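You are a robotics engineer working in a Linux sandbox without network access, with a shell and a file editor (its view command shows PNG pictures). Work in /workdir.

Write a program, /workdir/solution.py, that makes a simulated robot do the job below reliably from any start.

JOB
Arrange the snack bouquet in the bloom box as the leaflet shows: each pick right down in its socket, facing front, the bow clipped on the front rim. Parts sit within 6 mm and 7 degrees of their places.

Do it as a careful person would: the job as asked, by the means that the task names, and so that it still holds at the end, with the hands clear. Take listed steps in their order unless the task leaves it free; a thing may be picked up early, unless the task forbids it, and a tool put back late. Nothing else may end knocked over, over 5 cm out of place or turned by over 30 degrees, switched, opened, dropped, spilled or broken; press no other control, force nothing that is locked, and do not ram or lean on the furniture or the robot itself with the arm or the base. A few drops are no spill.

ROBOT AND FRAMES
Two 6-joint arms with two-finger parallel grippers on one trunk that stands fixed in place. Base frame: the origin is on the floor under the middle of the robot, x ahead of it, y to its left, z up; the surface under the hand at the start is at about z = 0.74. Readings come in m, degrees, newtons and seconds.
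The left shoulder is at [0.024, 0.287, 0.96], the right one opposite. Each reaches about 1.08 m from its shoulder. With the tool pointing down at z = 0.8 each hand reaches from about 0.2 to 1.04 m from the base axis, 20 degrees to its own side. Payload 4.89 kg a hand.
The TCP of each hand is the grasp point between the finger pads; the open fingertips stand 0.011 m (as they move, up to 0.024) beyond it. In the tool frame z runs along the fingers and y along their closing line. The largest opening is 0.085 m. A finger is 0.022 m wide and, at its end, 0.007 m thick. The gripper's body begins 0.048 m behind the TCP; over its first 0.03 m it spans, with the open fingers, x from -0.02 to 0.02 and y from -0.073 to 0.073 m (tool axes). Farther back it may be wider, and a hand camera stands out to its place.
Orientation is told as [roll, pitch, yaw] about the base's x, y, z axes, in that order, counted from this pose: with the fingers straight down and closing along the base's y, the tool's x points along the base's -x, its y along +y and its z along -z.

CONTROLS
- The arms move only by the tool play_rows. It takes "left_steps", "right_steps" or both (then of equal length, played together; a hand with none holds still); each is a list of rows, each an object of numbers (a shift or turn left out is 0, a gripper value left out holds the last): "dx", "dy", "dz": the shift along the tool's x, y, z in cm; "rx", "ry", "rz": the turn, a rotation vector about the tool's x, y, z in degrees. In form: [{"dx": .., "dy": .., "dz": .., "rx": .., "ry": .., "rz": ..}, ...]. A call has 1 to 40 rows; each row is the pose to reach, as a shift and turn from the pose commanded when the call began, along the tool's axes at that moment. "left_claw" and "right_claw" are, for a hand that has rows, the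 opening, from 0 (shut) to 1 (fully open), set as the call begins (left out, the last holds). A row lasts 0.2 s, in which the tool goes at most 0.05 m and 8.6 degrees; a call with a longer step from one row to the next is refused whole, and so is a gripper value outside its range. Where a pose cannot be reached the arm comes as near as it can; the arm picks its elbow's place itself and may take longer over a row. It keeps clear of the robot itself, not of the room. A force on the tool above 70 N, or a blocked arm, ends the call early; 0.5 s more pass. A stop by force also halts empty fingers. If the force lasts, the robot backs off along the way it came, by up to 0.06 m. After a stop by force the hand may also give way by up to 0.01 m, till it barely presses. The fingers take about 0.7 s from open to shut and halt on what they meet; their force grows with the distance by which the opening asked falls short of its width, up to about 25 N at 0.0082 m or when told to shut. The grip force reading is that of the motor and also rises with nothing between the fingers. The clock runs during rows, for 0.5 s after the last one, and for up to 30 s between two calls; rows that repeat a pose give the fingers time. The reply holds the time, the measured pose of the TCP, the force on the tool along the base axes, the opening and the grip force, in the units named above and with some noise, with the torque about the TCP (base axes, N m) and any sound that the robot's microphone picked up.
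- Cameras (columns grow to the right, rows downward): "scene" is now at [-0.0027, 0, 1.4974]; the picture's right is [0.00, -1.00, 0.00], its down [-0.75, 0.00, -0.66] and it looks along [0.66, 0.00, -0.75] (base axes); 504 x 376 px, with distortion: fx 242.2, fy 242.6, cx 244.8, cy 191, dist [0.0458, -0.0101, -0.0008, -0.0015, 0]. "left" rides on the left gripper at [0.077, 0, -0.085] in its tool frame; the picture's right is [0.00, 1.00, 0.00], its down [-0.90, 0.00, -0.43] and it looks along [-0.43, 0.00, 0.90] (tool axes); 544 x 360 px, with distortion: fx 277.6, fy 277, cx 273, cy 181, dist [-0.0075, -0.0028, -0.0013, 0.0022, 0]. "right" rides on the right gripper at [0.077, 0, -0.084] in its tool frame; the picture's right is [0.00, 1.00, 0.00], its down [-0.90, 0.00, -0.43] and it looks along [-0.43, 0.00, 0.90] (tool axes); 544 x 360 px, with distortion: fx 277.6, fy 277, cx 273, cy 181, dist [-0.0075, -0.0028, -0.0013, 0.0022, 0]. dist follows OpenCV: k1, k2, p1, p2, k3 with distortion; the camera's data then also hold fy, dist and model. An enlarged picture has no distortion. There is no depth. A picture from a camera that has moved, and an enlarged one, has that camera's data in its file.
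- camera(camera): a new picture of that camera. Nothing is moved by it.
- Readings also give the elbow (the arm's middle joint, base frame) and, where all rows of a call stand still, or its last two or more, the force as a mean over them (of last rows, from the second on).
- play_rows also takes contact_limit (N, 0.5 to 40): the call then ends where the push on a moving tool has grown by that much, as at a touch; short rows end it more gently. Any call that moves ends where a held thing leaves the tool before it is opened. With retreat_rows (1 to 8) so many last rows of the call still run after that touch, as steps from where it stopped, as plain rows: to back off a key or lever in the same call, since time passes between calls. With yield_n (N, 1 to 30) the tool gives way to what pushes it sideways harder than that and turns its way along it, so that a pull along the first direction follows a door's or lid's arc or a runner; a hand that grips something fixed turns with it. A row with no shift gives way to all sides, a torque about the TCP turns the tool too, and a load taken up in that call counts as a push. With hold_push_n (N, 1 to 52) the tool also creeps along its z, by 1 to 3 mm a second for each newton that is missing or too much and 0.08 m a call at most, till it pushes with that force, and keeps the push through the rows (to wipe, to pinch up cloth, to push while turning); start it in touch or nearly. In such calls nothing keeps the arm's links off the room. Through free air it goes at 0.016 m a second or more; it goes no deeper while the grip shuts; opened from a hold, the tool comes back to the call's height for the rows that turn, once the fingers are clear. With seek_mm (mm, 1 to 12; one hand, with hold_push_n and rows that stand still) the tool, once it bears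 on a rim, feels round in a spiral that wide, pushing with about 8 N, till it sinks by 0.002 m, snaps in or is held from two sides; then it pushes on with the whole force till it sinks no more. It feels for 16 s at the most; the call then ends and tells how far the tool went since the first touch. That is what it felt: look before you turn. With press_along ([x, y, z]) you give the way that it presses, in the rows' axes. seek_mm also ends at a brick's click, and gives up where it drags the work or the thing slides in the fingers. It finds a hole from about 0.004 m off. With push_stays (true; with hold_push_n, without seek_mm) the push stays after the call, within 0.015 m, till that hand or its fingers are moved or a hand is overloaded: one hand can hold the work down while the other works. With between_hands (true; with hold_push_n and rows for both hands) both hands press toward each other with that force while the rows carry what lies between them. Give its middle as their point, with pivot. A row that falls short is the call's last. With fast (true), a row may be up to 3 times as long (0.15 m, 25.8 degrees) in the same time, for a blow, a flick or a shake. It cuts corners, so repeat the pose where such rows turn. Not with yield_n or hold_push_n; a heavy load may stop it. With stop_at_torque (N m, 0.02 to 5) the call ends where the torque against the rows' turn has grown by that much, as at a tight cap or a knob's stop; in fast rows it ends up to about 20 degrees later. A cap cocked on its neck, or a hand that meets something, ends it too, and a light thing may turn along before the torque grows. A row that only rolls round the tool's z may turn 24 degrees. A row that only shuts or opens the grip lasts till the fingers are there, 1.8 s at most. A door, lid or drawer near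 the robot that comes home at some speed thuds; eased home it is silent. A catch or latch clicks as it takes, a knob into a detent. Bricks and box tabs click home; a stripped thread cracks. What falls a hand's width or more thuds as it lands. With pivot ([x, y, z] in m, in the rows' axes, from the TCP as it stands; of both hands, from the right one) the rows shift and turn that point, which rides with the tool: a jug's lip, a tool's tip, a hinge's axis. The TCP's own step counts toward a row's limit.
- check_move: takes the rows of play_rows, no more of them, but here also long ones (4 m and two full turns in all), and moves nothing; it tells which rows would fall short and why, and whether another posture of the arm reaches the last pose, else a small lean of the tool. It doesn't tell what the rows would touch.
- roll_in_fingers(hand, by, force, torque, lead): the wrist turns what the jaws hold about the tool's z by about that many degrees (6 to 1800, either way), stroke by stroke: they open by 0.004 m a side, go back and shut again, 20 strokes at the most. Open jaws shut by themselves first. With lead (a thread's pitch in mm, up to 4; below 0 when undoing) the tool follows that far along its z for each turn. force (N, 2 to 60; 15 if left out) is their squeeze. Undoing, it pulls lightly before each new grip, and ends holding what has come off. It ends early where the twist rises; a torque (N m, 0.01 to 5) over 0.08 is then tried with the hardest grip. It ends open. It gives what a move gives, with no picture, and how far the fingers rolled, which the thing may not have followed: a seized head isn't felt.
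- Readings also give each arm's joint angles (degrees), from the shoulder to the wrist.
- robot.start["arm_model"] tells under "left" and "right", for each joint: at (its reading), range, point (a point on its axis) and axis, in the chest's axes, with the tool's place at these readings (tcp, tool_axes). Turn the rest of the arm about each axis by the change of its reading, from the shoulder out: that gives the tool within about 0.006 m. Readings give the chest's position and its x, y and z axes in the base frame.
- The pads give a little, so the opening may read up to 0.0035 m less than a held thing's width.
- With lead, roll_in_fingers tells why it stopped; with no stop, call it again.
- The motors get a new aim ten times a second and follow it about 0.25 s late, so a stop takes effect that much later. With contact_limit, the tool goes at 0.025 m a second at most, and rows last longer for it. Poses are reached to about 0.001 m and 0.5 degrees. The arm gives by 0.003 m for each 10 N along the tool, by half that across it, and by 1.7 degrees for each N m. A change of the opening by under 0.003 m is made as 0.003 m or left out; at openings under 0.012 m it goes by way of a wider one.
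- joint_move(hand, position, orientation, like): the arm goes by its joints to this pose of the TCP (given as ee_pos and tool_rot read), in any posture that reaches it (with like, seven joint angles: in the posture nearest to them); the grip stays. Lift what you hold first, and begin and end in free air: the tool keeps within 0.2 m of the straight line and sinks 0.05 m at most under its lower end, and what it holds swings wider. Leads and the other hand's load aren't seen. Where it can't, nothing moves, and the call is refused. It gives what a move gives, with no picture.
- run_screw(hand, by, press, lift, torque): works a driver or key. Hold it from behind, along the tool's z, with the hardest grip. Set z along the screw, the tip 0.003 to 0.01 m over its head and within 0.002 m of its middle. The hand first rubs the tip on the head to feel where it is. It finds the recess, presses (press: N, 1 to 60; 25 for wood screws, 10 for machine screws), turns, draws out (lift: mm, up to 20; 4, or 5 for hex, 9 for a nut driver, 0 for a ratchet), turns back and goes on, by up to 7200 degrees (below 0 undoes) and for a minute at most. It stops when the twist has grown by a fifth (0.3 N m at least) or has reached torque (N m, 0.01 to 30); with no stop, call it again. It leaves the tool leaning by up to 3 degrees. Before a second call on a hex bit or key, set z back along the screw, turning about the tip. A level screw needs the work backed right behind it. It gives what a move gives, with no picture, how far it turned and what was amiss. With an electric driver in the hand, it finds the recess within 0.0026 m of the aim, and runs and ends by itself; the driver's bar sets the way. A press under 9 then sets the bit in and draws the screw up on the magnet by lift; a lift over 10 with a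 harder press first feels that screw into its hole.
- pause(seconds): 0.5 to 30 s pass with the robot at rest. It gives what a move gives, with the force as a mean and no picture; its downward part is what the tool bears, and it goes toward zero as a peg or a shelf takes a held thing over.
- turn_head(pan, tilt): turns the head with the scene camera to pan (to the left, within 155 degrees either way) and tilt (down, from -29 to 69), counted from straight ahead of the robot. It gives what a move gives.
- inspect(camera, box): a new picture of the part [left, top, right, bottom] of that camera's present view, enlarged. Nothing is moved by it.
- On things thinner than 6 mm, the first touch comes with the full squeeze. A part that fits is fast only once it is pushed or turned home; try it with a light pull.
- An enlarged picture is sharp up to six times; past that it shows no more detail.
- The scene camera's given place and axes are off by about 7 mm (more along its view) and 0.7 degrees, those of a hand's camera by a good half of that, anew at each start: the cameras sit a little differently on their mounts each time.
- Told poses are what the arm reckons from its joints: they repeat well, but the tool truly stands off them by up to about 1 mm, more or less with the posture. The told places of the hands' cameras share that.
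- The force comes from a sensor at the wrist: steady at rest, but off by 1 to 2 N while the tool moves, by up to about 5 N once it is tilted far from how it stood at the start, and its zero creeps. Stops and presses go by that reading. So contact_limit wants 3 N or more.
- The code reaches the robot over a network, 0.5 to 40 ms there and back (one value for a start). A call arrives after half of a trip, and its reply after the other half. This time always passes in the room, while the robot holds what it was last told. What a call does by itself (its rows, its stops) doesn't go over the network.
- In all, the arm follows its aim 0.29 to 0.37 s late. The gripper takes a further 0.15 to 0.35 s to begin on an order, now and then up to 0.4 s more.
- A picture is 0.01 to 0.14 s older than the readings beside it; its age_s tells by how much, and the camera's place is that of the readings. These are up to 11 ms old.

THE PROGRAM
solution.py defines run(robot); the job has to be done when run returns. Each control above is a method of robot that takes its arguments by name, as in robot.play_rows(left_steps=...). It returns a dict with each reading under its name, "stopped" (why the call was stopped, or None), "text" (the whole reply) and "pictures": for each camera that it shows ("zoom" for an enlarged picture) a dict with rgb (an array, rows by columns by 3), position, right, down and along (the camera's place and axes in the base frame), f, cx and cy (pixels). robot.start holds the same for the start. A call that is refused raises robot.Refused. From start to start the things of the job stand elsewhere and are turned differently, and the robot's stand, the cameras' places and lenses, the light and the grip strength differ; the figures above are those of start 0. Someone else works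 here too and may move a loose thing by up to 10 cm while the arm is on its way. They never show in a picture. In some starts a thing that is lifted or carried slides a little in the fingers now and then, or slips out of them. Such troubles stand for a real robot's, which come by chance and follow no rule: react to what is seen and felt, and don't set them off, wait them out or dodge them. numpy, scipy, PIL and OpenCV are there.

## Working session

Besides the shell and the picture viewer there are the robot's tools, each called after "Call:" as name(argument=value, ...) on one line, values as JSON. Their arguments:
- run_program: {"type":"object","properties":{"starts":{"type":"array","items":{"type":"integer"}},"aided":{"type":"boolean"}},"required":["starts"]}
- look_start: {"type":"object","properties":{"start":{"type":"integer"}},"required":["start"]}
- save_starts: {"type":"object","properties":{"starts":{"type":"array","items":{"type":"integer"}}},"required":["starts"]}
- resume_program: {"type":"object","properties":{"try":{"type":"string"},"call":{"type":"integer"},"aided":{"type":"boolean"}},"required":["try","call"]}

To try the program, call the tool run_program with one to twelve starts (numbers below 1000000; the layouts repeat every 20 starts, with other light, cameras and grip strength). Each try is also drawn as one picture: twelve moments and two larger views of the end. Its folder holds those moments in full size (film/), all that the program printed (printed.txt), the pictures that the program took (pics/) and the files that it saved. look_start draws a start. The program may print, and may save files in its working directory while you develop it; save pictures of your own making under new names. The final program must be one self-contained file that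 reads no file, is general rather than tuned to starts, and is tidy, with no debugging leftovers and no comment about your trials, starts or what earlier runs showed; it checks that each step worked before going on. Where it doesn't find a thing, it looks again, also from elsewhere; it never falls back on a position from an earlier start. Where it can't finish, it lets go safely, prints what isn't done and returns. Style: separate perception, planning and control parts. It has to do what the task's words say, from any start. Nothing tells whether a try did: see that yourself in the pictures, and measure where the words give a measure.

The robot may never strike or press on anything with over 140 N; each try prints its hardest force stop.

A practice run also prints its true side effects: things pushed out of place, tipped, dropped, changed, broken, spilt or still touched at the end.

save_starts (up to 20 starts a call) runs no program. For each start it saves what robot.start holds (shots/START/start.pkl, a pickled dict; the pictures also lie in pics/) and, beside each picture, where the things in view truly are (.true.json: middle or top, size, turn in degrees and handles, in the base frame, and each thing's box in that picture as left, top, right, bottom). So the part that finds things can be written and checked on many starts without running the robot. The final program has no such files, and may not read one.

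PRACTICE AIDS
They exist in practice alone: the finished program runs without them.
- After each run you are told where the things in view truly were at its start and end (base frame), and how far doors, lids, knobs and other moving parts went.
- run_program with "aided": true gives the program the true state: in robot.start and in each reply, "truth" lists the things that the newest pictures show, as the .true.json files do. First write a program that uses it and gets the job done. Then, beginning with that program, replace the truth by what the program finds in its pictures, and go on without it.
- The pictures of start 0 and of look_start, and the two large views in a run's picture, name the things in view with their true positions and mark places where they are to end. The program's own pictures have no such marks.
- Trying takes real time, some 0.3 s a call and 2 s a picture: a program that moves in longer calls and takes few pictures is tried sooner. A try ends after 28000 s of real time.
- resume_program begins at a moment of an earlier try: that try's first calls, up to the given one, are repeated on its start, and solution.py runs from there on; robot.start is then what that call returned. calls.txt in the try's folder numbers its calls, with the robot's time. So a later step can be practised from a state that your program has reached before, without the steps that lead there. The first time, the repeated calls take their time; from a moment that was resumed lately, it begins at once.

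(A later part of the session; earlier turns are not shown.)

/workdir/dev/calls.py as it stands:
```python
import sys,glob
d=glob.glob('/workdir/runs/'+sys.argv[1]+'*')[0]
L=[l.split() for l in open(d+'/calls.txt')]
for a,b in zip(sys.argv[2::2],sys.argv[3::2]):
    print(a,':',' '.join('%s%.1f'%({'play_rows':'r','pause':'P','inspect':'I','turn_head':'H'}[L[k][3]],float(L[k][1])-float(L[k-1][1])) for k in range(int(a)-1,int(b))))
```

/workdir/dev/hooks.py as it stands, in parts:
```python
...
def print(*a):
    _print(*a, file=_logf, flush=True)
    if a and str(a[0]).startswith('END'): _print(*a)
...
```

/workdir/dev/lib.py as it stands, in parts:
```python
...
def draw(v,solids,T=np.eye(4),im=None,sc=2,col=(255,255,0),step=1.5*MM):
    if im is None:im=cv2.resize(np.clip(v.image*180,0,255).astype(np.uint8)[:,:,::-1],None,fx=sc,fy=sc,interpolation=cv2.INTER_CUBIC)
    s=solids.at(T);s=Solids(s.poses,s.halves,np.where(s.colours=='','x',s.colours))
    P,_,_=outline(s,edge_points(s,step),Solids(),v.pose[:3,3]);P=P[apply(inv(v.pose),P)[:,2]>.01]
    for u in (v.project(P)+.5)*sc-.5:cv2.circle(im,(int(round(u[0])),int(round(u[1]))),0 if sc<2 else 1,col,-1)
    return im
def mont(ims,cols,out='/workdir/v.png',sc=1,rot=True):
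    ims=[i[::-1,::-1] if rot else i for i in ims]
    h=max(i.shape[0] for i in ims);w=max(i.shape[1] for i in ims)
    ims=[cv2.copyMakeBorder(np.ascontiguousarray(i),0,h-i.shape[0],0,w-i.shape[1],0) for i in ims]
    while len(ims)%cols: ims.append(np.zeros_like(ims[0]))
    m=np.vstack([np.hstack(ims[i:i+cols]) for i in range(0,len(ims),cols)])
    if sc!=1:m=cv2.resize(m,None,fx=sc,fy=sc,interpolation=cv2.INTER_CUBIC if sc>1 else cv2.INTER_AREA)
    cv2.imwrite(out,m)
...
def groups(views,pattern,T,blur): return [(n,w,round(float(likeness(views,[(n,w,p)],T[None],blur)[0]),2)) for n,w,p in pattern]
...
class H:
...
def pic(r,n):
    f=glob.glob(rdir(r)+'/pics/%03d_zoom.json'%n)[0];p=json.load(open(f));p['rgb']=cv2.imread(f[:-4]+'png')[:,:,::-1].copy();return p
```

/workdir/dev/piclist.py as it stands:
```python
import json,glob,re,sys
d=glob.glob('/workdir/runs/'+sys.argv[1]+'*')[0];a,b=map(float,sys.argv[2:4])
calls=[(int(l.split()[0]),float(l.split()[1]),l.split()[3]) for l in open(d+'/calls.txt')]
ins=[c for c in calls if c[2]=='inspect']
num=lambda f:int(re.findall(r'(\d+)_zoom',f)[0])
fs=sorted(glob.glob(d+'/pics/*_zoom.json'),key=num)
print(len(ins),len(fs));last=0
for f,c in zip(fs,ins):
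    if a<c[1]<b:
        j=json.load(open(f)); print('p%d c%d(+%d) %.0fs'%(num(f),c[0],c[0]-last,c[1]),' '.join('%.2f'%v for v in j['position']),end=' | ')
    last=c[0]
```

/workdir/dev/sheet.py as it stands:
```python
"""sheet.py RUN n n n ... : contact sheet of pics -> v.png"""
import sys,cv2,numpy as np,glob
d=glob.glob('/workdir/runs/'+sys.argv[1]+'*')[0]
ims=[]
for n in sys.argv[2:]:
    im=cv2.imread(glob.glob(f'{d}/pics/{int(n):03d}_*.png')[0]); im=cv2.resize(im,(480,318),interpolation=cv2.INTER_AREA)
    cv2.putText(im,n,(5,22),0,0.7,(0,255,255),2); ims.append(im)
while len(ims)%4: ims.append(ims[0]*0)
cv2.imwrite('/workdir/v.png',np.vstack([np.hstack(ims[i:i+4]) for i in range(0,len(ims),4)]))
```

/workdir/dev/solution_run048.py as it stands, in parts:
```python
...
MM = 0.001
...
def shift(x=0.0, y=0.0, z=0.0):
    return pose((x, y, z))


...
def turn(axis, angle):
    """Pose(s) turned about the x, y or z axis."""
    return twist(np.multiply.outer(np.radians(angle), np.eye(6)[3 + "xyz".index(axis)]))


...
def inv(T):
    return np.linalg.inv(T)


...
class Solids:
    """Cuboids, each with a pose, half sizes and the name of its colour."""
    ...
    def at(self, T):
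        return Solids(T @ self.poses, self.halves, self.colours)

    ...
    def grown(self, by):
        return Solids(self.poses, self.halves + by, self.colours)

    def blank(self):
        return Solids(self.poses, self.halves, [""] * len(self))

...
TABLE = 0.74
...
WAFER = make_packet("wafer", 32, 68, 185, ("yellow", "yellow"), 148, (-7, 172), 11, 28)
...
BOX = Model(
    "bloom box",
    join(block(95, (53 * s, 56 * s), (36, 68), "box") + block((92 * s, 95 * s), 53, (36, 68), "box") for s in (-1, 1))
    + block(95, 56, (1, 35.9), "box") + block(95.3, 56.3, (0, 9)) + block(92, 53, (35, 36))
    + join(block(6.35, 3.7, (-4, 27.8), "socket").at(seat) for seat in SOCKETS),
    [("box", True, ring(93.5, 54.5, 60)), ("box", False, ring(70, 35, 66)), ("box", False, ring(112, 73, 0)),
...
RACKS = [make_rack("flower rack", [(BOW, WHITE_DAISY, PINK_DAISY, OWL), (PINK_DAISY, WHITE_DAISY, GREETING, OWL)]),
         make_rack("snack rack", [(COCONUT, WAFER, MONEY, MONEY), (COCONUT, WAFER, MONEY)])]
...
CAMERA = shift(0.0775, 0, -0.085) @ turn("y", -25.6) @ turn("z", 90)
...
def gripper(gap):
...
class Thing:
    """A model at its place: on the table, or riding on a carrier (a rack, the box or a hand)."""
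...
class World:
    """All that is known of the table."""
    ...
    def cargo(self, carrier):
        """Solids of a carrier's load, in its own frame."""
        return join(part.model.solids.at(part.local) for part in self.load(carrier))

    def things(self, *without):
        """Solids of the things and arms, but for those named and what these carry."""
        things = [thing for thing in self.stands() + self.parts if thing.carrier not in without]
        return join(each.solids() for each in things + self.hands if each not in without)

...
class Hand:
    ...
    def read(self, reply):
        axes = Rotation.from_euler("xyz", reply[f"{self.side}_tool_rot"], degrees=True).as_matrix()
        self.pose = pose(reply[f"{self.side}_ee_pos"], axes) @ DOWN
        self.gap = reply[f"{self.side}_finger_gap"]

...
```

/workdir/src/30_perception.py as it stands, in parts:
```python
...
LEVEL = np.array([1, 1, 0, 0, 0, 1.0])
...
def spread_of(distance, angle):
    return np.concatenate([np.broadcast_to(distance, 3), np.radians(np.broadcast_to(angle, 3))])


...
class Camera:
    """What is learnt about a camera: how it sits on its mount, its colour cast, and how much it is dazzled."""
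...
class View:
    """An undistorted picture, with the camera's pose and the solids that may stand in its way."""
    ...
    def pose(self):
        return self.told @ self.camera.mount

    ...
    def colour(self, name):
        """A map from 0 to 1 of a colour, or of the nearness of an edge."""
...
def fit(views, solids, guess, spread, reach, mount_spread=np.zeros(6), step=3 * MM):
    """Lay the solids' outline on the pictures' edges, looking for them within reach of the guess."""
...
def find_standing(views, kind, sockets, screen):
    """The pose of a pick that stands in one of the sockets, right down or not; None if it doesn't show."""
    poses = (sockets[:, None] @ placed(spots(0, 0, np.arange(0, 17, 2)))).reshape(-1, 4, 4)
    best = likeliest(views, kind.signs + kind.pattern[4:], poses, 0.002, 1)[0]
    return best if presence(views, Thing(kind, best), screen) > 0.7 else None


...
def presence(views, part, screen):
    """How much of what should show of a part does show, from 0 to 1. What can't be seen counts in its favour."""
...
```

View /workdir/v.png

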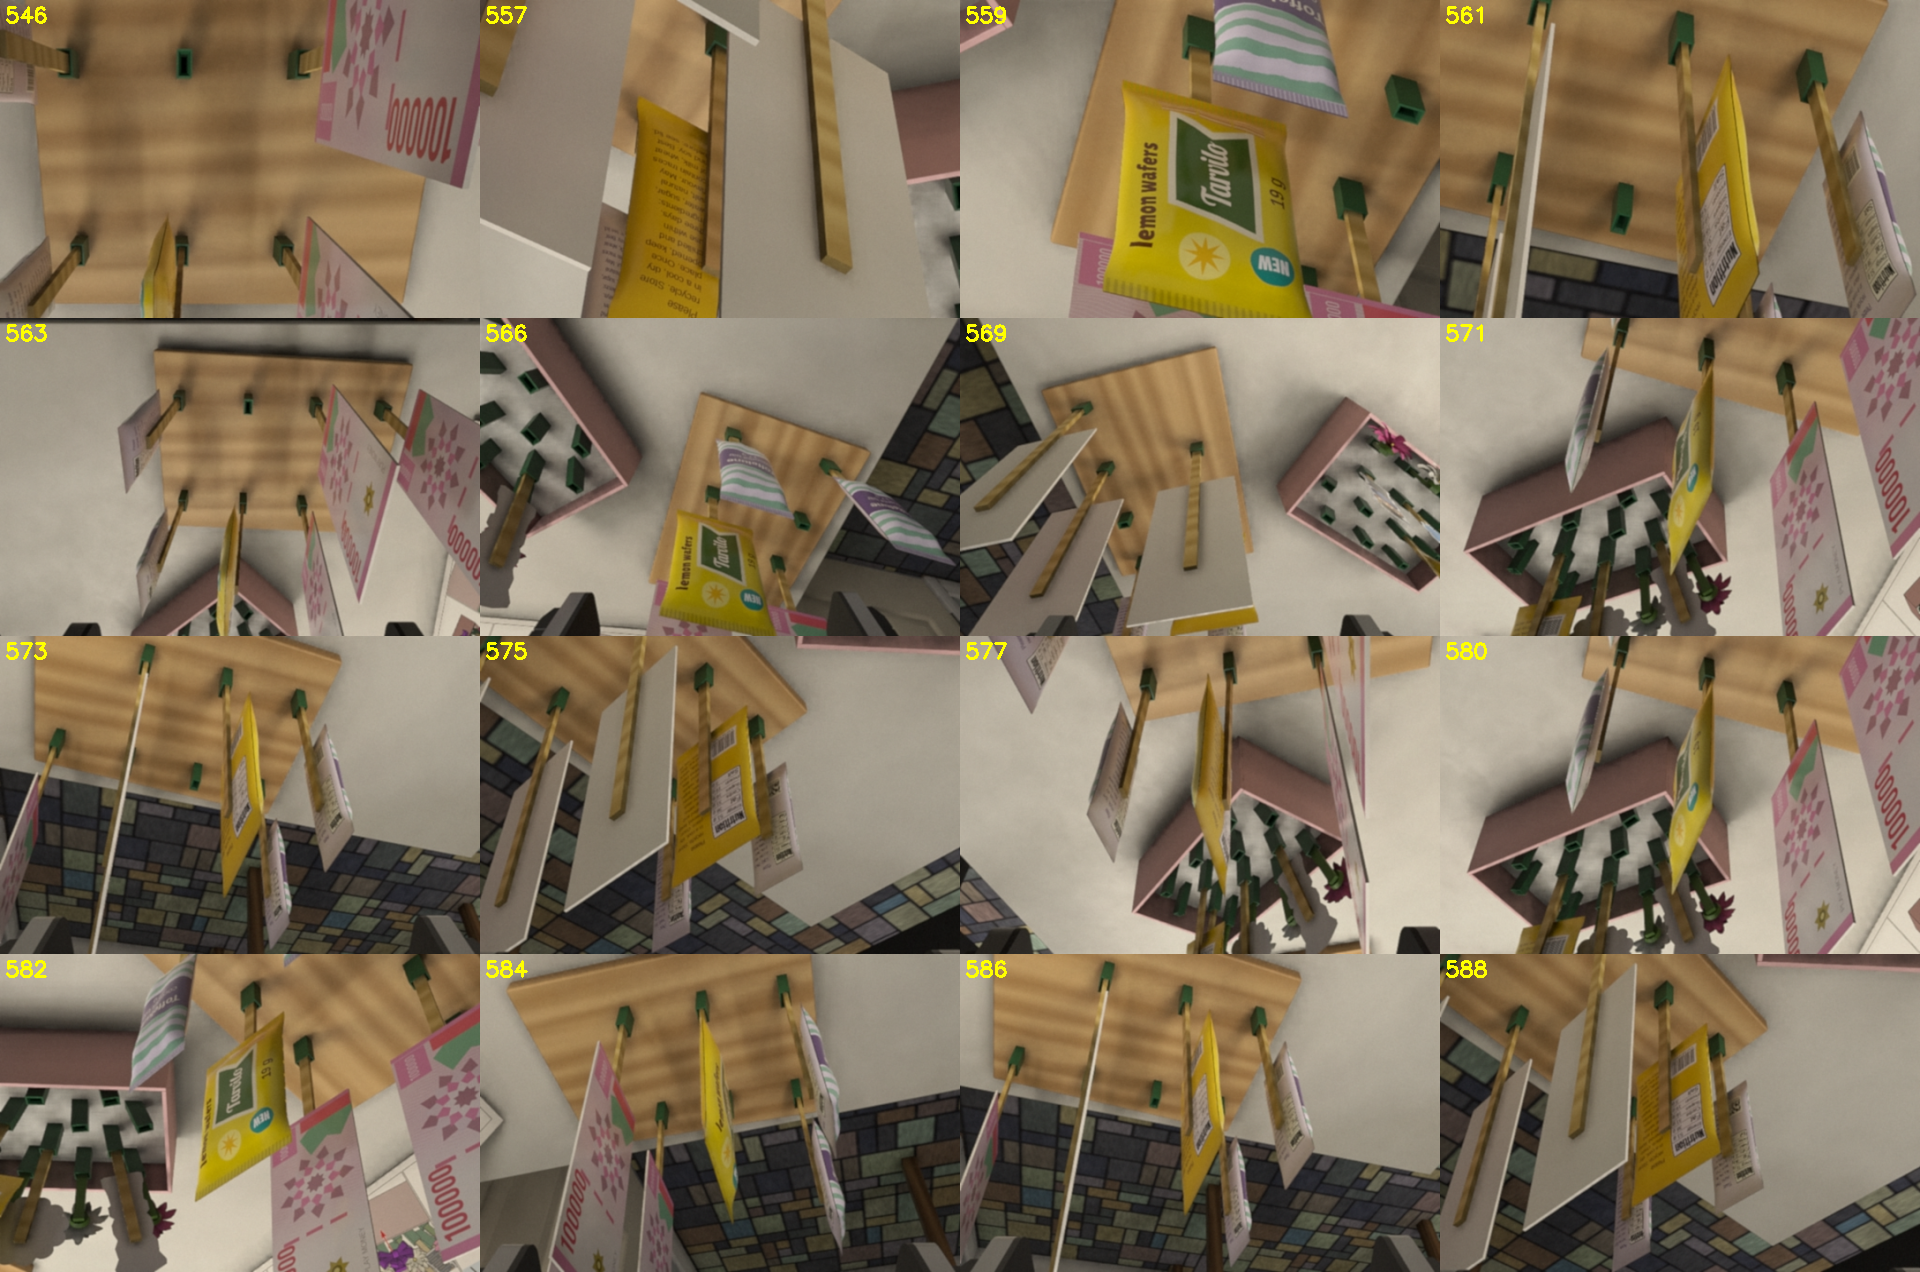

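```bash
cd /workdir && sed -n 60,140p dev/lib.py | cut -c1-260; python3 dev/piclist.py 048_start150 30 135; ls shots | head -50 | tr '\n' ' '
```

```text
    if im is None:im=cv2.resize(np.clip(v.image*180,0,255).astype(np.uint8)[:,:,::-1],None,fx=sc,fy=sc,interpolation=cv2.INTER_CUBIC)
    cam=inv(T)@v.pose;P,A,C=outline(solids,edge_points(solids,step),v.known.at(inv(T)),cam[:3,3]);L=apply(inv(cam),P);u=v.pixels(L)
    k=((u>6)&(u<np.array(v.shape[::-1])-7)).all(1);P,A,C,L,u=P[k],A[k],C[k],L[k],u[k]
    if not len(P): return im,(P,C,np.zeros(0))
    n,o=match_edges(v,L,A@cam[:3,:3],C,reach)
    for p,oo in zip((u+.5)*sc-.5,o):cv2.circle(im,(int(round(p[0])),int(round(p[1]))),1,(0,0,255) if np.isnan(oo) else (0,255,0) if abs(oo)<1 else (0,255,255) if oo>0 else (255,100,0),-1)
    return im,(P,C,o*L[:,2]/v.f*1000)
def crop(im,v,P,sc=2,m=10):
    u=v.project(P)*sc;a=np.clip(u.min(0)-m,0,None).astype(int);b=(u.max(0)+m).astype(int);return im[a[1]:b[1],a[0]:b[0]]
import re
def at_line(run,line,after=False):
    """world at the last view before a log line (or the first after it)"""
    L=open(rdir(run)+'/log.txt').read().split('\n');t=int(re.match(r' *(\d+)',[l for l in L[:line] if re.match(r' *\d+ c',l)][-1])[1])
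    fs=sorted(glob.glob(rdir(run)+'/v*.pk'));lo,hi=0,len(fs)-1
    while lo<hi:
        m=(lo+hi+1)//2
        if pickle.load(open(fs[m],'rb'))['t']<=t+.5: lo=m
        else: hi=m-1
    d=pickle.load(open(fs[lo+after],'rb'));e=pickle.load(open(rdir(run)+'/end.pk','rb'));W=world_of(d['world'],d['hands'],e['clutter']);W.truth=d['truth'];W.n=lo+after+1
    return W
def blockers(W,hand,tool,gap,*without,load=Solids(),lim=.003):
    q=hand.arm.joints(tool[None])
    if not hand.arm.allows(q)[0]: return 'reach %s'%q[0].round()
    items=[(t.model.name+('@'+(t.carrier.model.name[:5] if isinstance(t.carrier,Thing) else 'hand') if t.carrier else ''),t.solids()) for t in [W.box]+W.racks+W.parts if t not in without and t.carrier not in without]+[('clutter',W.clutter),('table',TABLETOP),(
    r=[(n,Mover(hand.arm,gripper(gap)+load,s).room(q,.02)[0]) for n,s in items if len(s)]
    return ' '.join('%s:%.0f'%(n,x*1000) for n,x in r if x<lim)
def tru(v,name):
    return [(np.array(t['centre'])*1000).round().tolist()+[t['yaw'],t.get('tilt')] for t in v.raw['truth'] or [] if name in t['name']]
def nviews(r): return len(glob.glob(rdir(r)+'/v*.pk'))
def at_view(r,n):
    v=lv(r,n);e=pickle.load(open(rdir(r)+'/end.pk','rb'));return v,world_of(v.raw['world'],v.raw['hands'],e['clutter'])
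def im(r,n): return np.clip(lv(r,n).image*180,0,255).astype(np.uint8)[:,:,::-1]
def history(r,name,a=1,b=None,tol=2):
    """prints each new true pose of the named things"""
    seen=[]
    for n in range(a,(b or nviews(r))+1):
        d=pickle.load(open(f'{rdir(r)}/v{n:03d}.pk','rb'))
        for t in d['truth'] or []:
            x=np.array([*np.array(t['centre'])*1000,t['yaw'],t.get('tilt') or 0]) if name in t['name'] else None
            if x is not None and not any(abs(x-y).max()<=tol for y in seen): seen.append(x);print('v%d t%d %s'%(n,d['t'],t['name'][:8]),x.round().astype(int).tolist())
import json
def pic(r,n):
    f=glob.glob(rdir(r)+'/pics/%03d_zoom.json'%n)[0];p=json.load(open(f));p['rgb']=cv2.imread(f[:-4]+'png')[:,:,::-1].copy();return p
1635 1635
p21 c17(+2) 31s 0.34 0.27 1.21 | p23 c19(+2) 33s 0.31 0.24 1.18 | p28 c22(+3) 43s 0.60 0.11 1.04 | p30 c24(+2) 45s 0.59 0.13 1.04 | p33 c26(+2) 48s 0.54 0.16 1.04 | p35 c28(+2) 52s 0.51 0.11 1.04 | p38 c30(+2) 54s 0.52 0.09 1.04 | p40 c32(+2) 57s 0.56 0.07 1.04 | p48 c37(+5) 75s 0.58 0.12 1.03 | p50 c39(+2) 79s 0.55 0.07 1.04 | p53 c41(+2) 81s 0.53 0.07 1.04 | p55 c43(+2) 84s 0.51 0.08 1.04 | p58 c45(+2) 88s 0.53 0.15 1.04 | p60 c47(+2) 90s 0.55 0.15 1.04 | p63 c49(+2) 101s 0.61 -0.37 1.09 | p65 c51(+2) 104s 0.43 -0.26 1.10 | p68 c53(+2) 108s 0.53 -0.07 1.10 | p72 c56(+3) 116s 0.58 0.52 1.15 | p74 c58(+2) 121s 0.50 0.27 1.10 | p77 c60(+2) 124s 0.67 0.18 1.15 | p81 c63(+3) 133s 0.46 -0.21 1.03 | 0 1 10 1000 1001 1002 1003 1004 1005 1006 1007 1008 1009 1010 1011 1012 1013 1014 1015 1016 1017 1018 1019 1020 1021 1022 1023 1024 1025 1026 1027 1028 1029 1030 1031 1032 1033 1034 1035 1036 1037 1038 1039 1040 1041 1042 1043 1044 1045 1046 
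```

```bash
cd /workdir && cat > /tmp/b.py <<'E'
exec(open('/workdir/dev/lib.py').read())
R='048_start150'
def hv(n,cam,gap=.085):
    p=pic(R,n);C=pose(p['position'],Rotation.from_matrix(np.column_stack([p[k] for k in('right','down','along')])).as_matrix())
    return View(p,cam,gripper(gap).grown(.0015).at(C@inv(CAMERA)))
def calib(ns,box):
    cam=Camera();vs=[hv(n,cam) for n in ns]
    f=fit(vs,BOX.solids,box,spread_of(0.01,3)*LEVEL,0.008,spread_of(0.005,0.4));cam.mount=f.mount;return cam,f
box=shift(.542,.105,TABLE)@turn('z',43)
camL,f=calib((28,30,33,35,38,40),box);camR,f2=calib((48,50,53,55,58,60),box);box=f.pose
W=World([H('left'),H('right')]);W.box=Thing(BOX,box);W.clutter=Solids()
W.racks=[Thing(RACKS[0][0],shift(.586,-.274,TABLE)@turn('z',-88)@shift(-.048,-.03)),Thing(RACKS[1][0],shift(.5785,.3325,TABLE)@turn('z',-93)@shift(0,.039))]
W.parts=[Thing(k,s,W.racks[1]) for k,s in RACKS[1][1]]
rk=W.racks[1];g=fit([hv(n,camL) for n in (72,74,77)],rk.model.solids+W.cargo(rk).grown(.002).blank(),rk.pose,spread_of(.003,1)*LEVEL,.004);rk.local=g.pose
E
cat > /tmp/c.py <<'E'
exec(open('/tmp/b.py').read())
print(f.share,f2.share,g.share)
ws=[p for p in W.parts if p.model is WAFER];W.parts=[p for p in W.parts if p.model is not WAFER]
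w=min(ws,key=lambda p:p.pose[1,3]);vs=[hv(n,camL) for n in (557,559,561)];screen=W.things(*W.hands)
print(find_standing(vs,WAFER,w.pose[None],screen))
for z in (0,4,8,12,16,20):
    T=w.pose@shift(z=z*MM);print(z,[round(presence([v],Thing(WAFER,T),screen),2) for v in vs],round(presence(vs,Thing(WAFER,T),screen),2),[x[2] for x in groups(vs,WAFER.signs+WAFER.pattern,T,.002)])
ims=[draw(v,WAFER.solids,w.pose,sc=1) for v in vs]+[cv2.cvtColor((v.colour(c)*255).astype(np.uint8),cv2.COLOR_GRAY2BGR) for c in('stick','yellow') for v in vs]
mont(ims,3,rot=False)
E
python3 /tmp/c.py
```

```text
0.8727858293075684 0.9261163734776725 0.7804878048780488
None
0 [np.float64(0.79), np.float64(0.66), np.float64(1.0)] 0.63 [0.55, 0.2, 0.41, 0.86, 0.93, 0.2, 0.56, 0.59]
4 [np.float64(0.76), np.float64(0.62), np.float64(1.0)] 0.68 [0.51, 0.21, 0.42, 0.85, 0.93, 0.21, 0.54, 0.6]
8 [np.float64(0.76), np.float64(0.69), np.float64(1.0)] 0.6 [0.46, 0.21, 0.42, 0.86, 0.95, 0.21, 0.56, 0.62]
12 [np.float64(0.74), np.float64(0.65), np.float64(1.0)] 0.57 [0.41, 0.23, 0.43, 0.86, 0.95, 0.23, 0.58, 0.63]
16 [np.float64(0.72), np.float64(0.65), np.float64(1.0)] 0.62 [0.36, 0.26, 0.43, 0.85, 0.94, 0.26, 0.59, 0.61]
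20 [np.float64(0.7), np.float64(0.59), np.float64(0.99)] 0.61 [0.3, 0.28, 0.42, 0.86, 0.89, 0.28, 0.58, 0.6]
```

View /workdir/v.png

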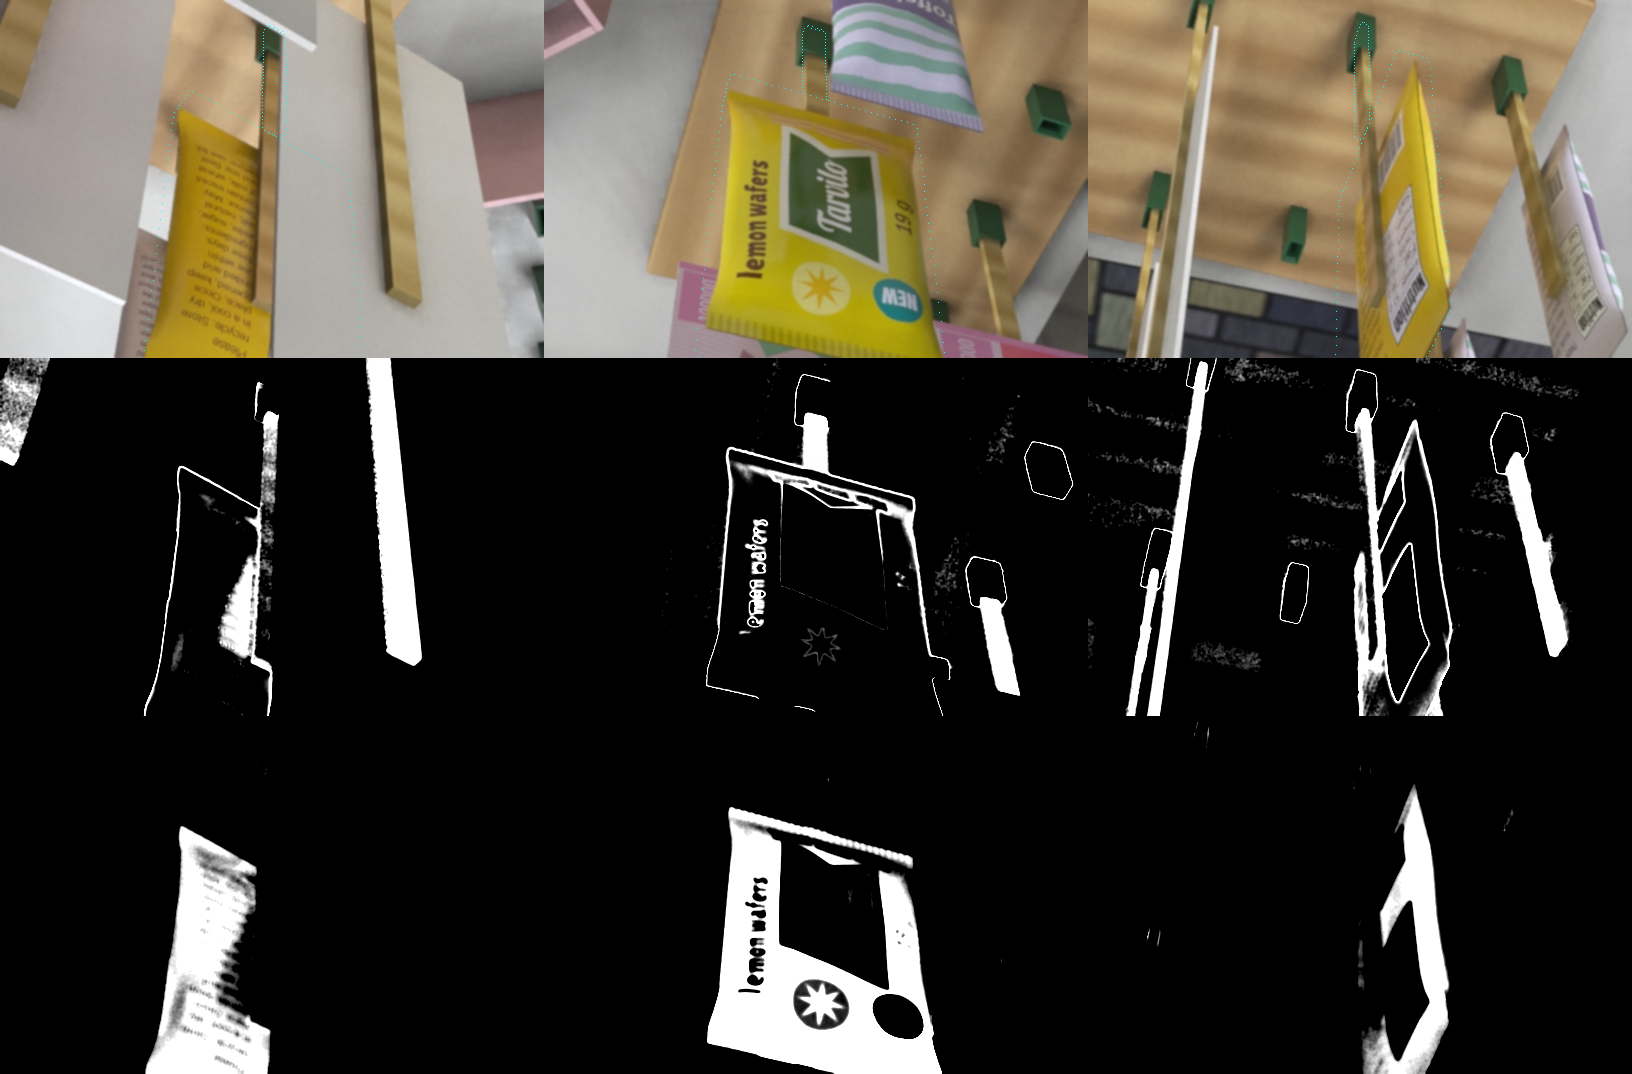

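```bash
cd /workdir && python3 dev/piclist.py 048_start150 3050 5100 | tr '|' '\n' | awk '{split($2,a,"[(+)]"); if (a[3]>3) printf "%s|", $0}'
```

```text
 p1301 c1227(+11) 3156s 0.34 -0.21 0.96 | p1311 c1236(+4) 3180s 0.35 -0.02 1.27 | p1326 c1251(+12) 3216s 0.65 0.36 1.12 | p1337 c1262(+11) 3247s 0.50 -0.30 0.98 | p1345 c1270(+4) 3267s 0.46 0.08 1.36 | p1349 c1274(+4) 3274s 0.46 0.08 1.15 | p1367 c1292(+18) 3318s 0.40 -0.30 0.98 | p1375 c1300(+4) 3339s 0.45 0.07 1.36 | p1392 c1316(+13) 3377s 0.71 0.46 1.11 | p1401 c1325(+9) 3405s 0.50 -0.30 1.02 | p1410 c1334(+5) 3426s 0.57 0.18 1.35 | p1426 c1350(+13) 3466s 0.76 0.19 1.20 | p1447 c1371(+11) 3515s 0.81 -0.09 1.05 | p1488 c1411(+15) 3641s 0.65 -0.27 0.97 | p1525 c1447(+26) 3709s 0.65 -0.27 0.93 | p1561 c1483(+26) 3783s 0.78 -0.01 1.05 | p1569 c1491(+4) 3810s 0.78 0.10 1.04 | p1578 c1500(+5) 3837s 0.71 -0.10 0.94 | p1587 c1509(+5) 3865s 0.74 0.07 1.00 | p1596 c1518(+5) 3891s 0.70 -0.10 0.94 | p1617 c1538(+4) 3952s 0.66 0.16 1.00 | p1630 c1551(+4) 3982s 0.66 0.16 1.00 | p1671 c1592(+14) 4114s 0.45 0.00 1.04 | p1676 c1596(+4) 4121s 0.63 0.23 1.04 | p1685 c1605(+7) 4145s 0.75 0.14 1.13 | p1709 c1629(+8) 4236s 0.74 0.14 1.09 | p1721 c1641(+8) 4282s 0.74 0.14 1.10 | p1733 c1653(+8) 4328s 0.70 0.12 1.05 | p1746 c1665(+8) 4382s 0.74 0.14 1.10 | p1760 c1679(+10) 4440s 0.70 0.12 1.05 | p1774 c1693(+10) 4497s 0.70 0.12 1.05 | p1787 c1706(+9) 4543s 0.74 0.14 1.10 | p1846 c1764(+4) 4707s 0.68 0.06 0.99 | p1850 c1768(+4) 4718s 0.44 -0.14 1.04 |
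```

```bash
cd /workdir && ls runs/048_start150/pics/*_zoom.png | sed 's/.*\///;s/_.*//' | sort -n | awk '$1>=1440 && $1<=1720' | tr '\n' ' '; python3 dev/calls.py 048_start150 1396 1411 1421 1447 1457 1483 1578 1605 1621 1629;  python3 dev/sheet.py 048_start150 1488 1525 1561 1565 1569 1578 1596 1617 1630 1650 1657 1671 1676 1685 1701 1709
```

```text
1447 1450 1452 1454 1456 1458 1460 1462 1464 1466 1468 1470 1473 1488 1491 1493 1496 1498 1525 1528 1530 1533 1535 1561 1563 1565 1569 1571 1573 1578 1580 1582 1587 1589 1591 1596 1598 1600 1604 1606 1608 1611 1613 1617 1620 1622 1624 1626 1630 1632 1635 1637 1639 1641 1643 1645 1647 1649 1651 1653 1655 1657 1671 1676 1678 1685 1687 1689 1691 1693 1695 1697 1699 1701 1709 1711 1713 1396 : I0.0 r5.7 r1.8 r3.6 r5.4 r2.2 r3.3 r4.0 r5.6 r2.2 r2.0 r3.4 r5.0 r4.5 r4.4 I0.1
1421 : I0.0 r3.5 r1.1 r1.0 r1.0 P2.0 r4.2 P2.0 r1.0 P2.1 r1.0 P2.0 r1.0 P2.0 r1.9 P2.0 r1.0 P2.0 r1.0 P2.1 r1.0 r2.0 r3.1 r1.4 r3.5 r4.4 I0.1
1457 : I0.0 r3.2 r1.0 r1.0 P2.0 r4.3 P2.0 r1.0 P2.0 r1.0 P2.0 r1.0 P2.1 r1.8 P2.0 r1.1 P2.0 r1.0 r1.6 r3.0 r1.4 r2.8 r2.3 r6.6 r2.3 r6.1 I0.0
1578 : I0.1 r4.6 r4.2 r2.0 r1.9 r5.8 r5.8 r1.8 r3.8 r3.2 r2.7 r3.2 r2.2 r1.8 I0.0 r1.9 r3.4 r1.9 I0.0 P1.0 I0.0 r3.5 r3.2 r3.3 r1.4 r5.8 r5.4 I0.0
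1621 : I0.0 r10.4 r6.3 r6.7 r7.2 r2.5 r5.4 r5.7 I0.0Traceback (most recent call last):
  File "/workdir/dev/sheet.py", line 6, in <module>
    im=cv2.imread(glob.glob(f'{d}/pics/{int(n):03d}_*.png')[0]); im=cv2.resize(im,(480,318),interpolation=cv2.INTER_AREA)
                  ~~~~~~~~~~~~~~~~~~~~~~~~~~~~~~~~~~~~~~~~~^^^
IndexError: list index out of range
```

```bash
cd /workdir && python3 dev/sheet.py 048_start150 1447 1473 1488 1491 1498 1525 1535 1561 1569 1578 1596 1617 1657 1671 1676 1678 1685 1701 1709 1721 1733 1746 1760 1774
```

```text
(no output)
```

View /workdir/v.png

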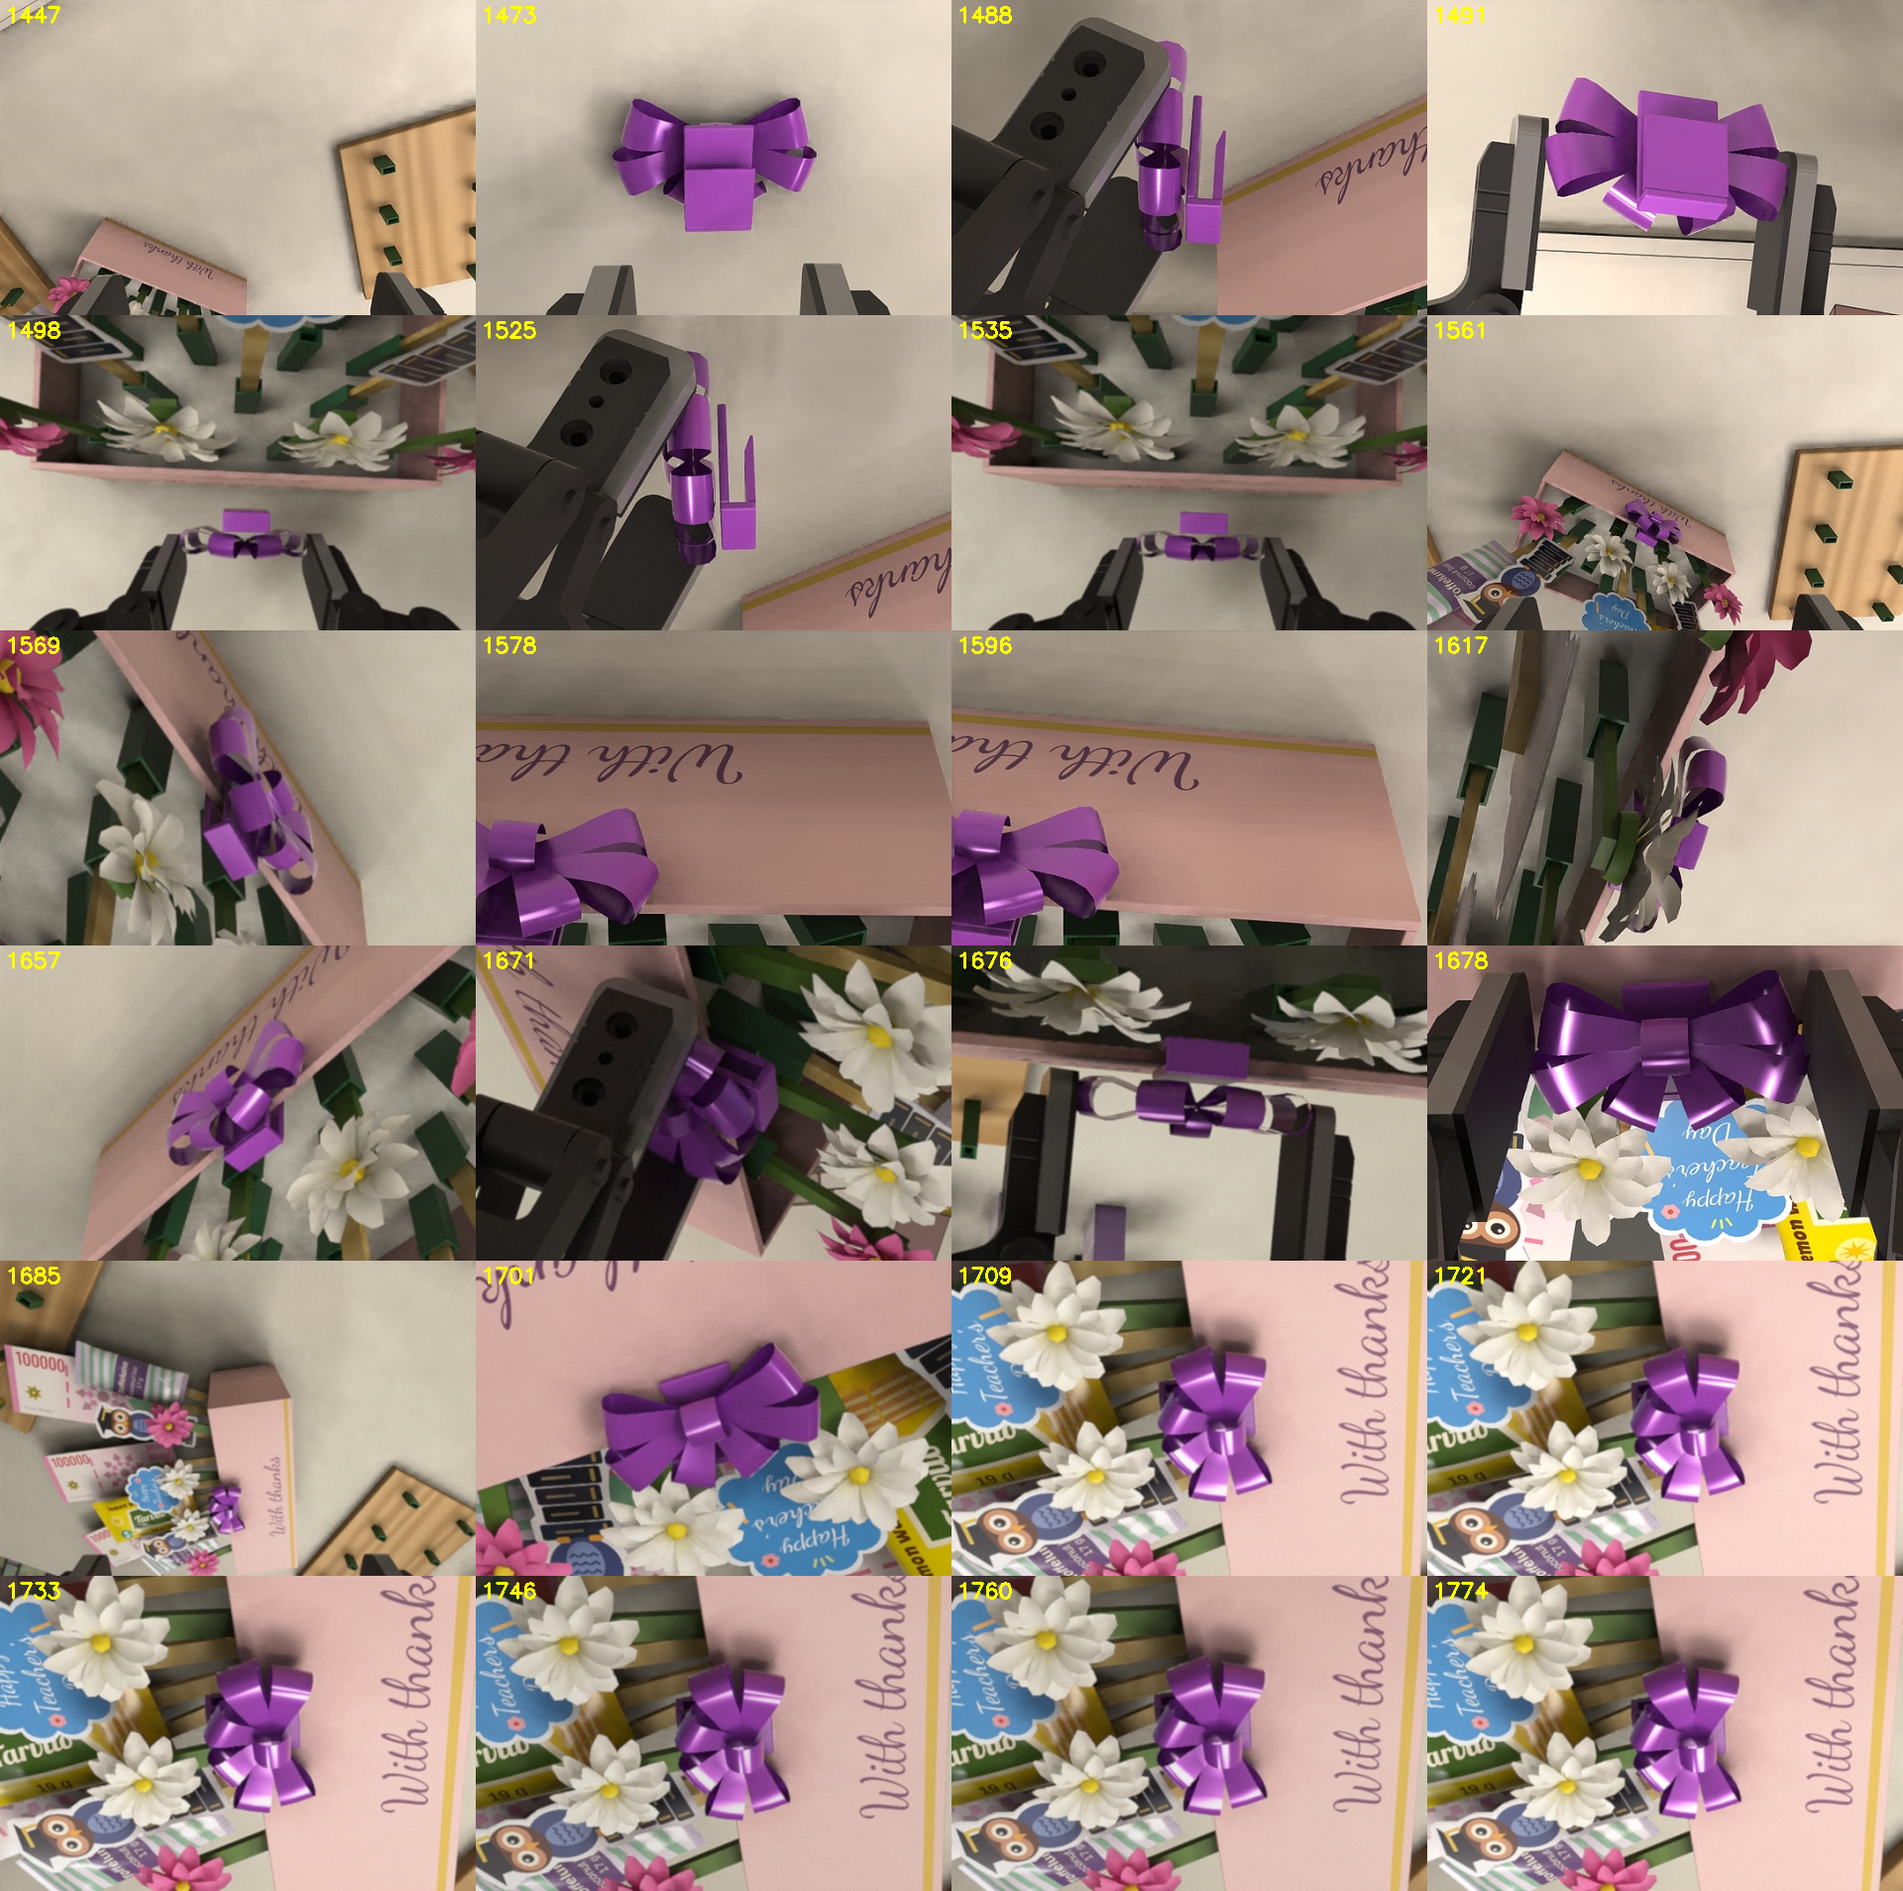

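```bash
cd /workdir && ls runs/*/log.txt | wc -l; grep -l "clip_on" runs/*/log.txt | wc -l; cat dev/hooks.py | cut -c1-220 | head -70; f=$(grep -l "clip_on" runs/047*/log.txt | head -1); grep -n -A26 -m1 "clip_on" $f | cut -c1-170
```

```text
122
0


# ---------------- development hooks (not part of the final program) ----------------
import pickle, time, traceback, zlib
np.set_printoptions(precision=2, suppress=True, linewidth=170)
LOG = {'n': 0, 'truth': None, 'depth': 0, 't': 0, 'views': [], 'moves': []}
def _yaw(T): return np.degrees(np.arctan2(T[1, 0], T[0, 0]))
_logf = open('log.txt', 'w'); _print = print
def print(*a):
    _print(*a, file=_logf, flush=True)
    if a and str(a[0]).startswith('END'): _print(*a)
def _p(*a): print('%5.0f c%d' % (LOG['t'], LOG.get('calls', 0)), ' ' * LOG['depth'], *a)
class Spy:
    def __init__(s, r): s.r = r; s.start = r.start; LOG['truth'] = r.start.get('truth'); s.calls = 0
    def __getattr__(s, name):
        f = getattr(s.r, name)
        if name == 'Refused': return f
        def g(**k):
            o = f(**k); s.calls += 1; LOG['calls'] = s.calls; LOG['t'] = o.get('time', LOG['t']); LOG['last'] = o
            if o.get('truth'): LOG['truth'] = o['truth']
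            if o.get('stopped') and 'as much as was' not in o['stopped']: _p('STOP', o['stopped'][:250])
            for key in o:
                if 'sound' in key or 'heard' in key: _p('SOUND', o[key])
            return o
        return g
_view_init = View.__init__
def _vi(s, picture, camera, known, slack=0.4 * MM):
    _view_init(s, picture, camera, known, slack); LOG['n'] += 1; s.id = LOG['n']
    d = {k: v for k, v in picture.items() if k != 'rgb'}; d['png'] = cv2.imencode('.png', picture['rgb'])[1].tobytes()
    pickle.dump(dict(pic=d, cam=camera.name, mount=camera.mount, casts=list(camera.casts), known=(known.poses.astype('f4'), known.halves.astype('f4'), known.colours), slack=slack, truth=LOG['truth'], t=LOG['t'],
                     hands={h.side: (h.pose, h.gap) for h in JOB.hands}, world=_world()), open('v%03d.pk' % s.id, 'wb'))
View.__init__ = _vi
def _name(c): return None if c is None else c.side if isinstance(c, Hand) else c.model.name
def _world():
    W = JOB.world
    return dict(things=[(t.model.name, t.local, _name(t.carrier), t.home, t.pinched) for t in [W.box] + W.racks + W.parts if t], bare=W.bare, missing=[(p.model.name, p.pose[:3, 3]) for p in W.missing])
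def _short(x):
    if isinstance(x, (Thing,)): return x.model.name
    if isinstance(x, Model): return x.name
    if isinstance(x, Hand): return x.side
    if isinstance(x, list) and x and isinstance(x[0], View): return 'v%d-%d' % (x[0].id, x[-1].id)
    if isinstance(x, Fit): return 'Fit(%s %.1f sh %.2f n %d%s)' % (x.pose[:3, 3] * 1000, _yaw(x.pose), x.share, x.visible, ' mount %s' % (untwist(x.mount) * 1000) if abs(untwist(x.mount)).max() > 0 else '')
    if isinstance(x, np.ndarray) and x.shape == (4, 4): return '<%s %.0f>' % ((x[:3, 3] * 1000).round(0), _yaw(x))
    if isinstance(x, (float, np.floating)): return '%.3f' % x
    if isinstance(x, bool): return str(x)
    if isinstance(x, tuple): return '(' + ' '.join(filter(None, map(_short, x))) + ')'
    return ''
def _wrap(f, nest):
    def g(*a, **k):
        head = f.__name__ + ' ' + ' '.join(filter(None, (_short(x) for x in a if not isinstance(x, (np.ndarray, float, tuple)))))
        if nest: _p(head); LOG['depth'] += 1
        t = time.process_time()
        try: r = f(*a, **k)
        except Exception as e:
            _p('EXC in', f.__name__, type(e).__name__, str(e)[:150])
            if not isinstance(e, Trouble) and not hasattr(e, 'seen'): e.seen = 1; traceback.print_exc(file=_logf)
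            raise
        finally: LOG['depth'] -= nest
        if not nest: _p(head, '->', _short(r), '[%.0fs]' % (time.process_time() - t) if time.process_time() - t > 3 else '')
        return r
    g.__name__ = f.__name__
    return g
for _n in 'fit find_stand find_on_post find_on_rim find_bow find_loose find_standing find_held plan_rescue plan_drag plan_press presence'.split(): globals()[_n] = _wrap(globals()[_n], 0)
for _n in [n for n, f in vars(Job).items() if callable(f) and n not in ('__init__', 'move', 'rest', 'open_to', 'arms', 'nearest_hand', 'look_round', 'overview', 'locate', 'map_clutter', 'watch', 'grasp', 'search_for', 's
_job_init = Job.__init__
def _ji(s, robot):
    global JOB
    JOB = s; _job_init(s, robot)
Job.__init__ = _ji
_route = Mover.route
```

```bash
cd /workdir && sed -n 70,120p dev/hooks.py | cut -c1-260; grep -n -A24 -m1 "set_in.*bow" runs/047_start138/log.txt | cut -c1-170; grep -c "bow did not go into" runs/*/log.txt | grep -v ":0"
```

```text
_route = Mover.route
def _r(s, a, b, slope, *more):
    t = time.process_time(); r = _route(s, a, b, slope, *more); t = time.process_time() - t
    if r is None or t > 2 or len(r) > 4: _p('route', None if r is None else len(r), slope, '%.1fs' % t, s.room(np.nan_to_num(s.arm.joints(np.array([a, b]))), .03) * 1000)
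    return r
Mover.route = _r
def _dump():
    c = JOB.world.clutter; pickle.dump(dict(world=_world(), clutter=(c.poses, c.halves), mounts={h.side: h.eye.mount for h in JOB.hands}), open('end.pk', 'wb'))
_feel = Hand.feel
def _f(s, tool, step, force=TOUCH):
    r = _feel(s, tool, step, force)
    if r: _p('touch, left', untwist(inv(s.pose) @ tool)[:3] * 1000, 'F', LOG['last'][s.side + '_contact_force'], 'gap', s.gap)
    return r
Hand.feel = _f
_fingers = Hand.fingers
def _fi(s, gap):
    _fingers(s, gap)
    if gap == 0: _p('closed', s.side, s.gap * 1000, LOG['last'][s.side + '_finger_force'], LOG['last'][s.side + '_contact_force'])
Hand.fingers = _fi
_gauge = Job.gauge
def _g(s, hand, part):
    before = part.local; _gauge(s, hand, part); d = untwist(inv(before) @ part.local)
    _p('gauge moved', d[:3] * 1000, np.degrees(d[3:]), 'gap', hand.gap * 1000)
Job.gauge = _g
_force = Hand.force
def _fo(s):
    r = _force(s); _p('force', r); return r
Hand.force = _fo
_survey = Job.survey
def _s(s): _survey(s); _dump()
Job.survey = _s
_run = run
348: 1421 c611   set_in right bow
349- 1425 c613    gauge right bow
350- 1435 c619     fit v129-131 -> Fit([441.09 -69.9  839.92] -60.3 sh 0.74 n 292) 
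351- 1435 c619     fit v129-131 -> Fit([441.15 -69.87 839.92] -60.4 sh 0.74 n 292) 
352- 1435 c619     fit v129-131 -> Fit([441.14 -69.86 839.87] -60.1 sh 0.74 n 300) 
353- 1435 c619     fit v129-131 -> Fit([441.06 -69.89 839.93] -60.1 sh 0.74 n 300) 
354- 1435 c619     fit v129-131 -> Fit([441.61 -69.55 839.58] -60.3 sh 0.64 n 292) 
355- 1435 c619     fit v129-131 -> Fit([440.56 -69.66 841.07] -60.3 sh 0.56 n 294) 
356- 1435 c619     fit v129-131 -> Fit([441.52 -69.57 839.53] -60.3 sh 0.65 n 292) 
357- 1435 c619     fit v129-131 -> Fit([439.24 -65.96 846.68] -59.8 sh 0.44 n 306) 
358- 1435 c619     find_held v129-131 bow -> <[441. -70. 840.] -60> 
359- 1435 c619    gauge moved [0.41 0.34 0.15] [1.51 0.22 0.09] gap 56.800000000000004
360- 1445 c624    fit v132-132 -> Fit([583.82 -66.88 740.  ] -89.2 sh 0.98 n 55) 
361- 1447 c626    fit v133-133 -> Fit([584.   -66.75 740.  ] -89.2 sh 1.00 n 38) 
362- 1454 c630    force [-3.1  0.4  1.3]
363- 1460 c632    force [-5.8 -2.2 11.8]
364- 1463 c634    force [-3.8  1.8  5.7]
365- 1466 c636    force [-2.9  2.4  1.4]
366- 1469 c638    force [-3.2 -0.1 -0.9]
367- 1474 c640   press_home bow
368- 1474 c640    plan_press bow -> (left <[ -0. -79.  86.] 180>) 
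369- 1476 c641    closed left 0.0 31.8 [1.3, 1.0, -0.9]
370- 1490 c646    fit v134-134 -> Fit([583.84 -65.77 740.  ] -88.9 sh 0.95 n 129) 
371- 1501 c649    touch, left [  0.49 -26.16  14.19] F [2.5, -0.2, 3.1] gap 0.0
372- 1506 c650    touch, left [  0.47 -17.18   9.84] F [4.0, 0.3, 6.2] gap 0.0
runs/016_start0/log.txt:4
runs/016_start11/log.txt:2
runs/016_start12/log.txt:4
runs/016_start14/log.txt:2
runs/016_start16/log.txt:4
runs/016_start2/log.txt:2
runs/016_start3/log.txt:2
runs/016_start9/log.txt:4
runs/020_start34/log.txt:3
runs/026_start28/log.txt:3
```

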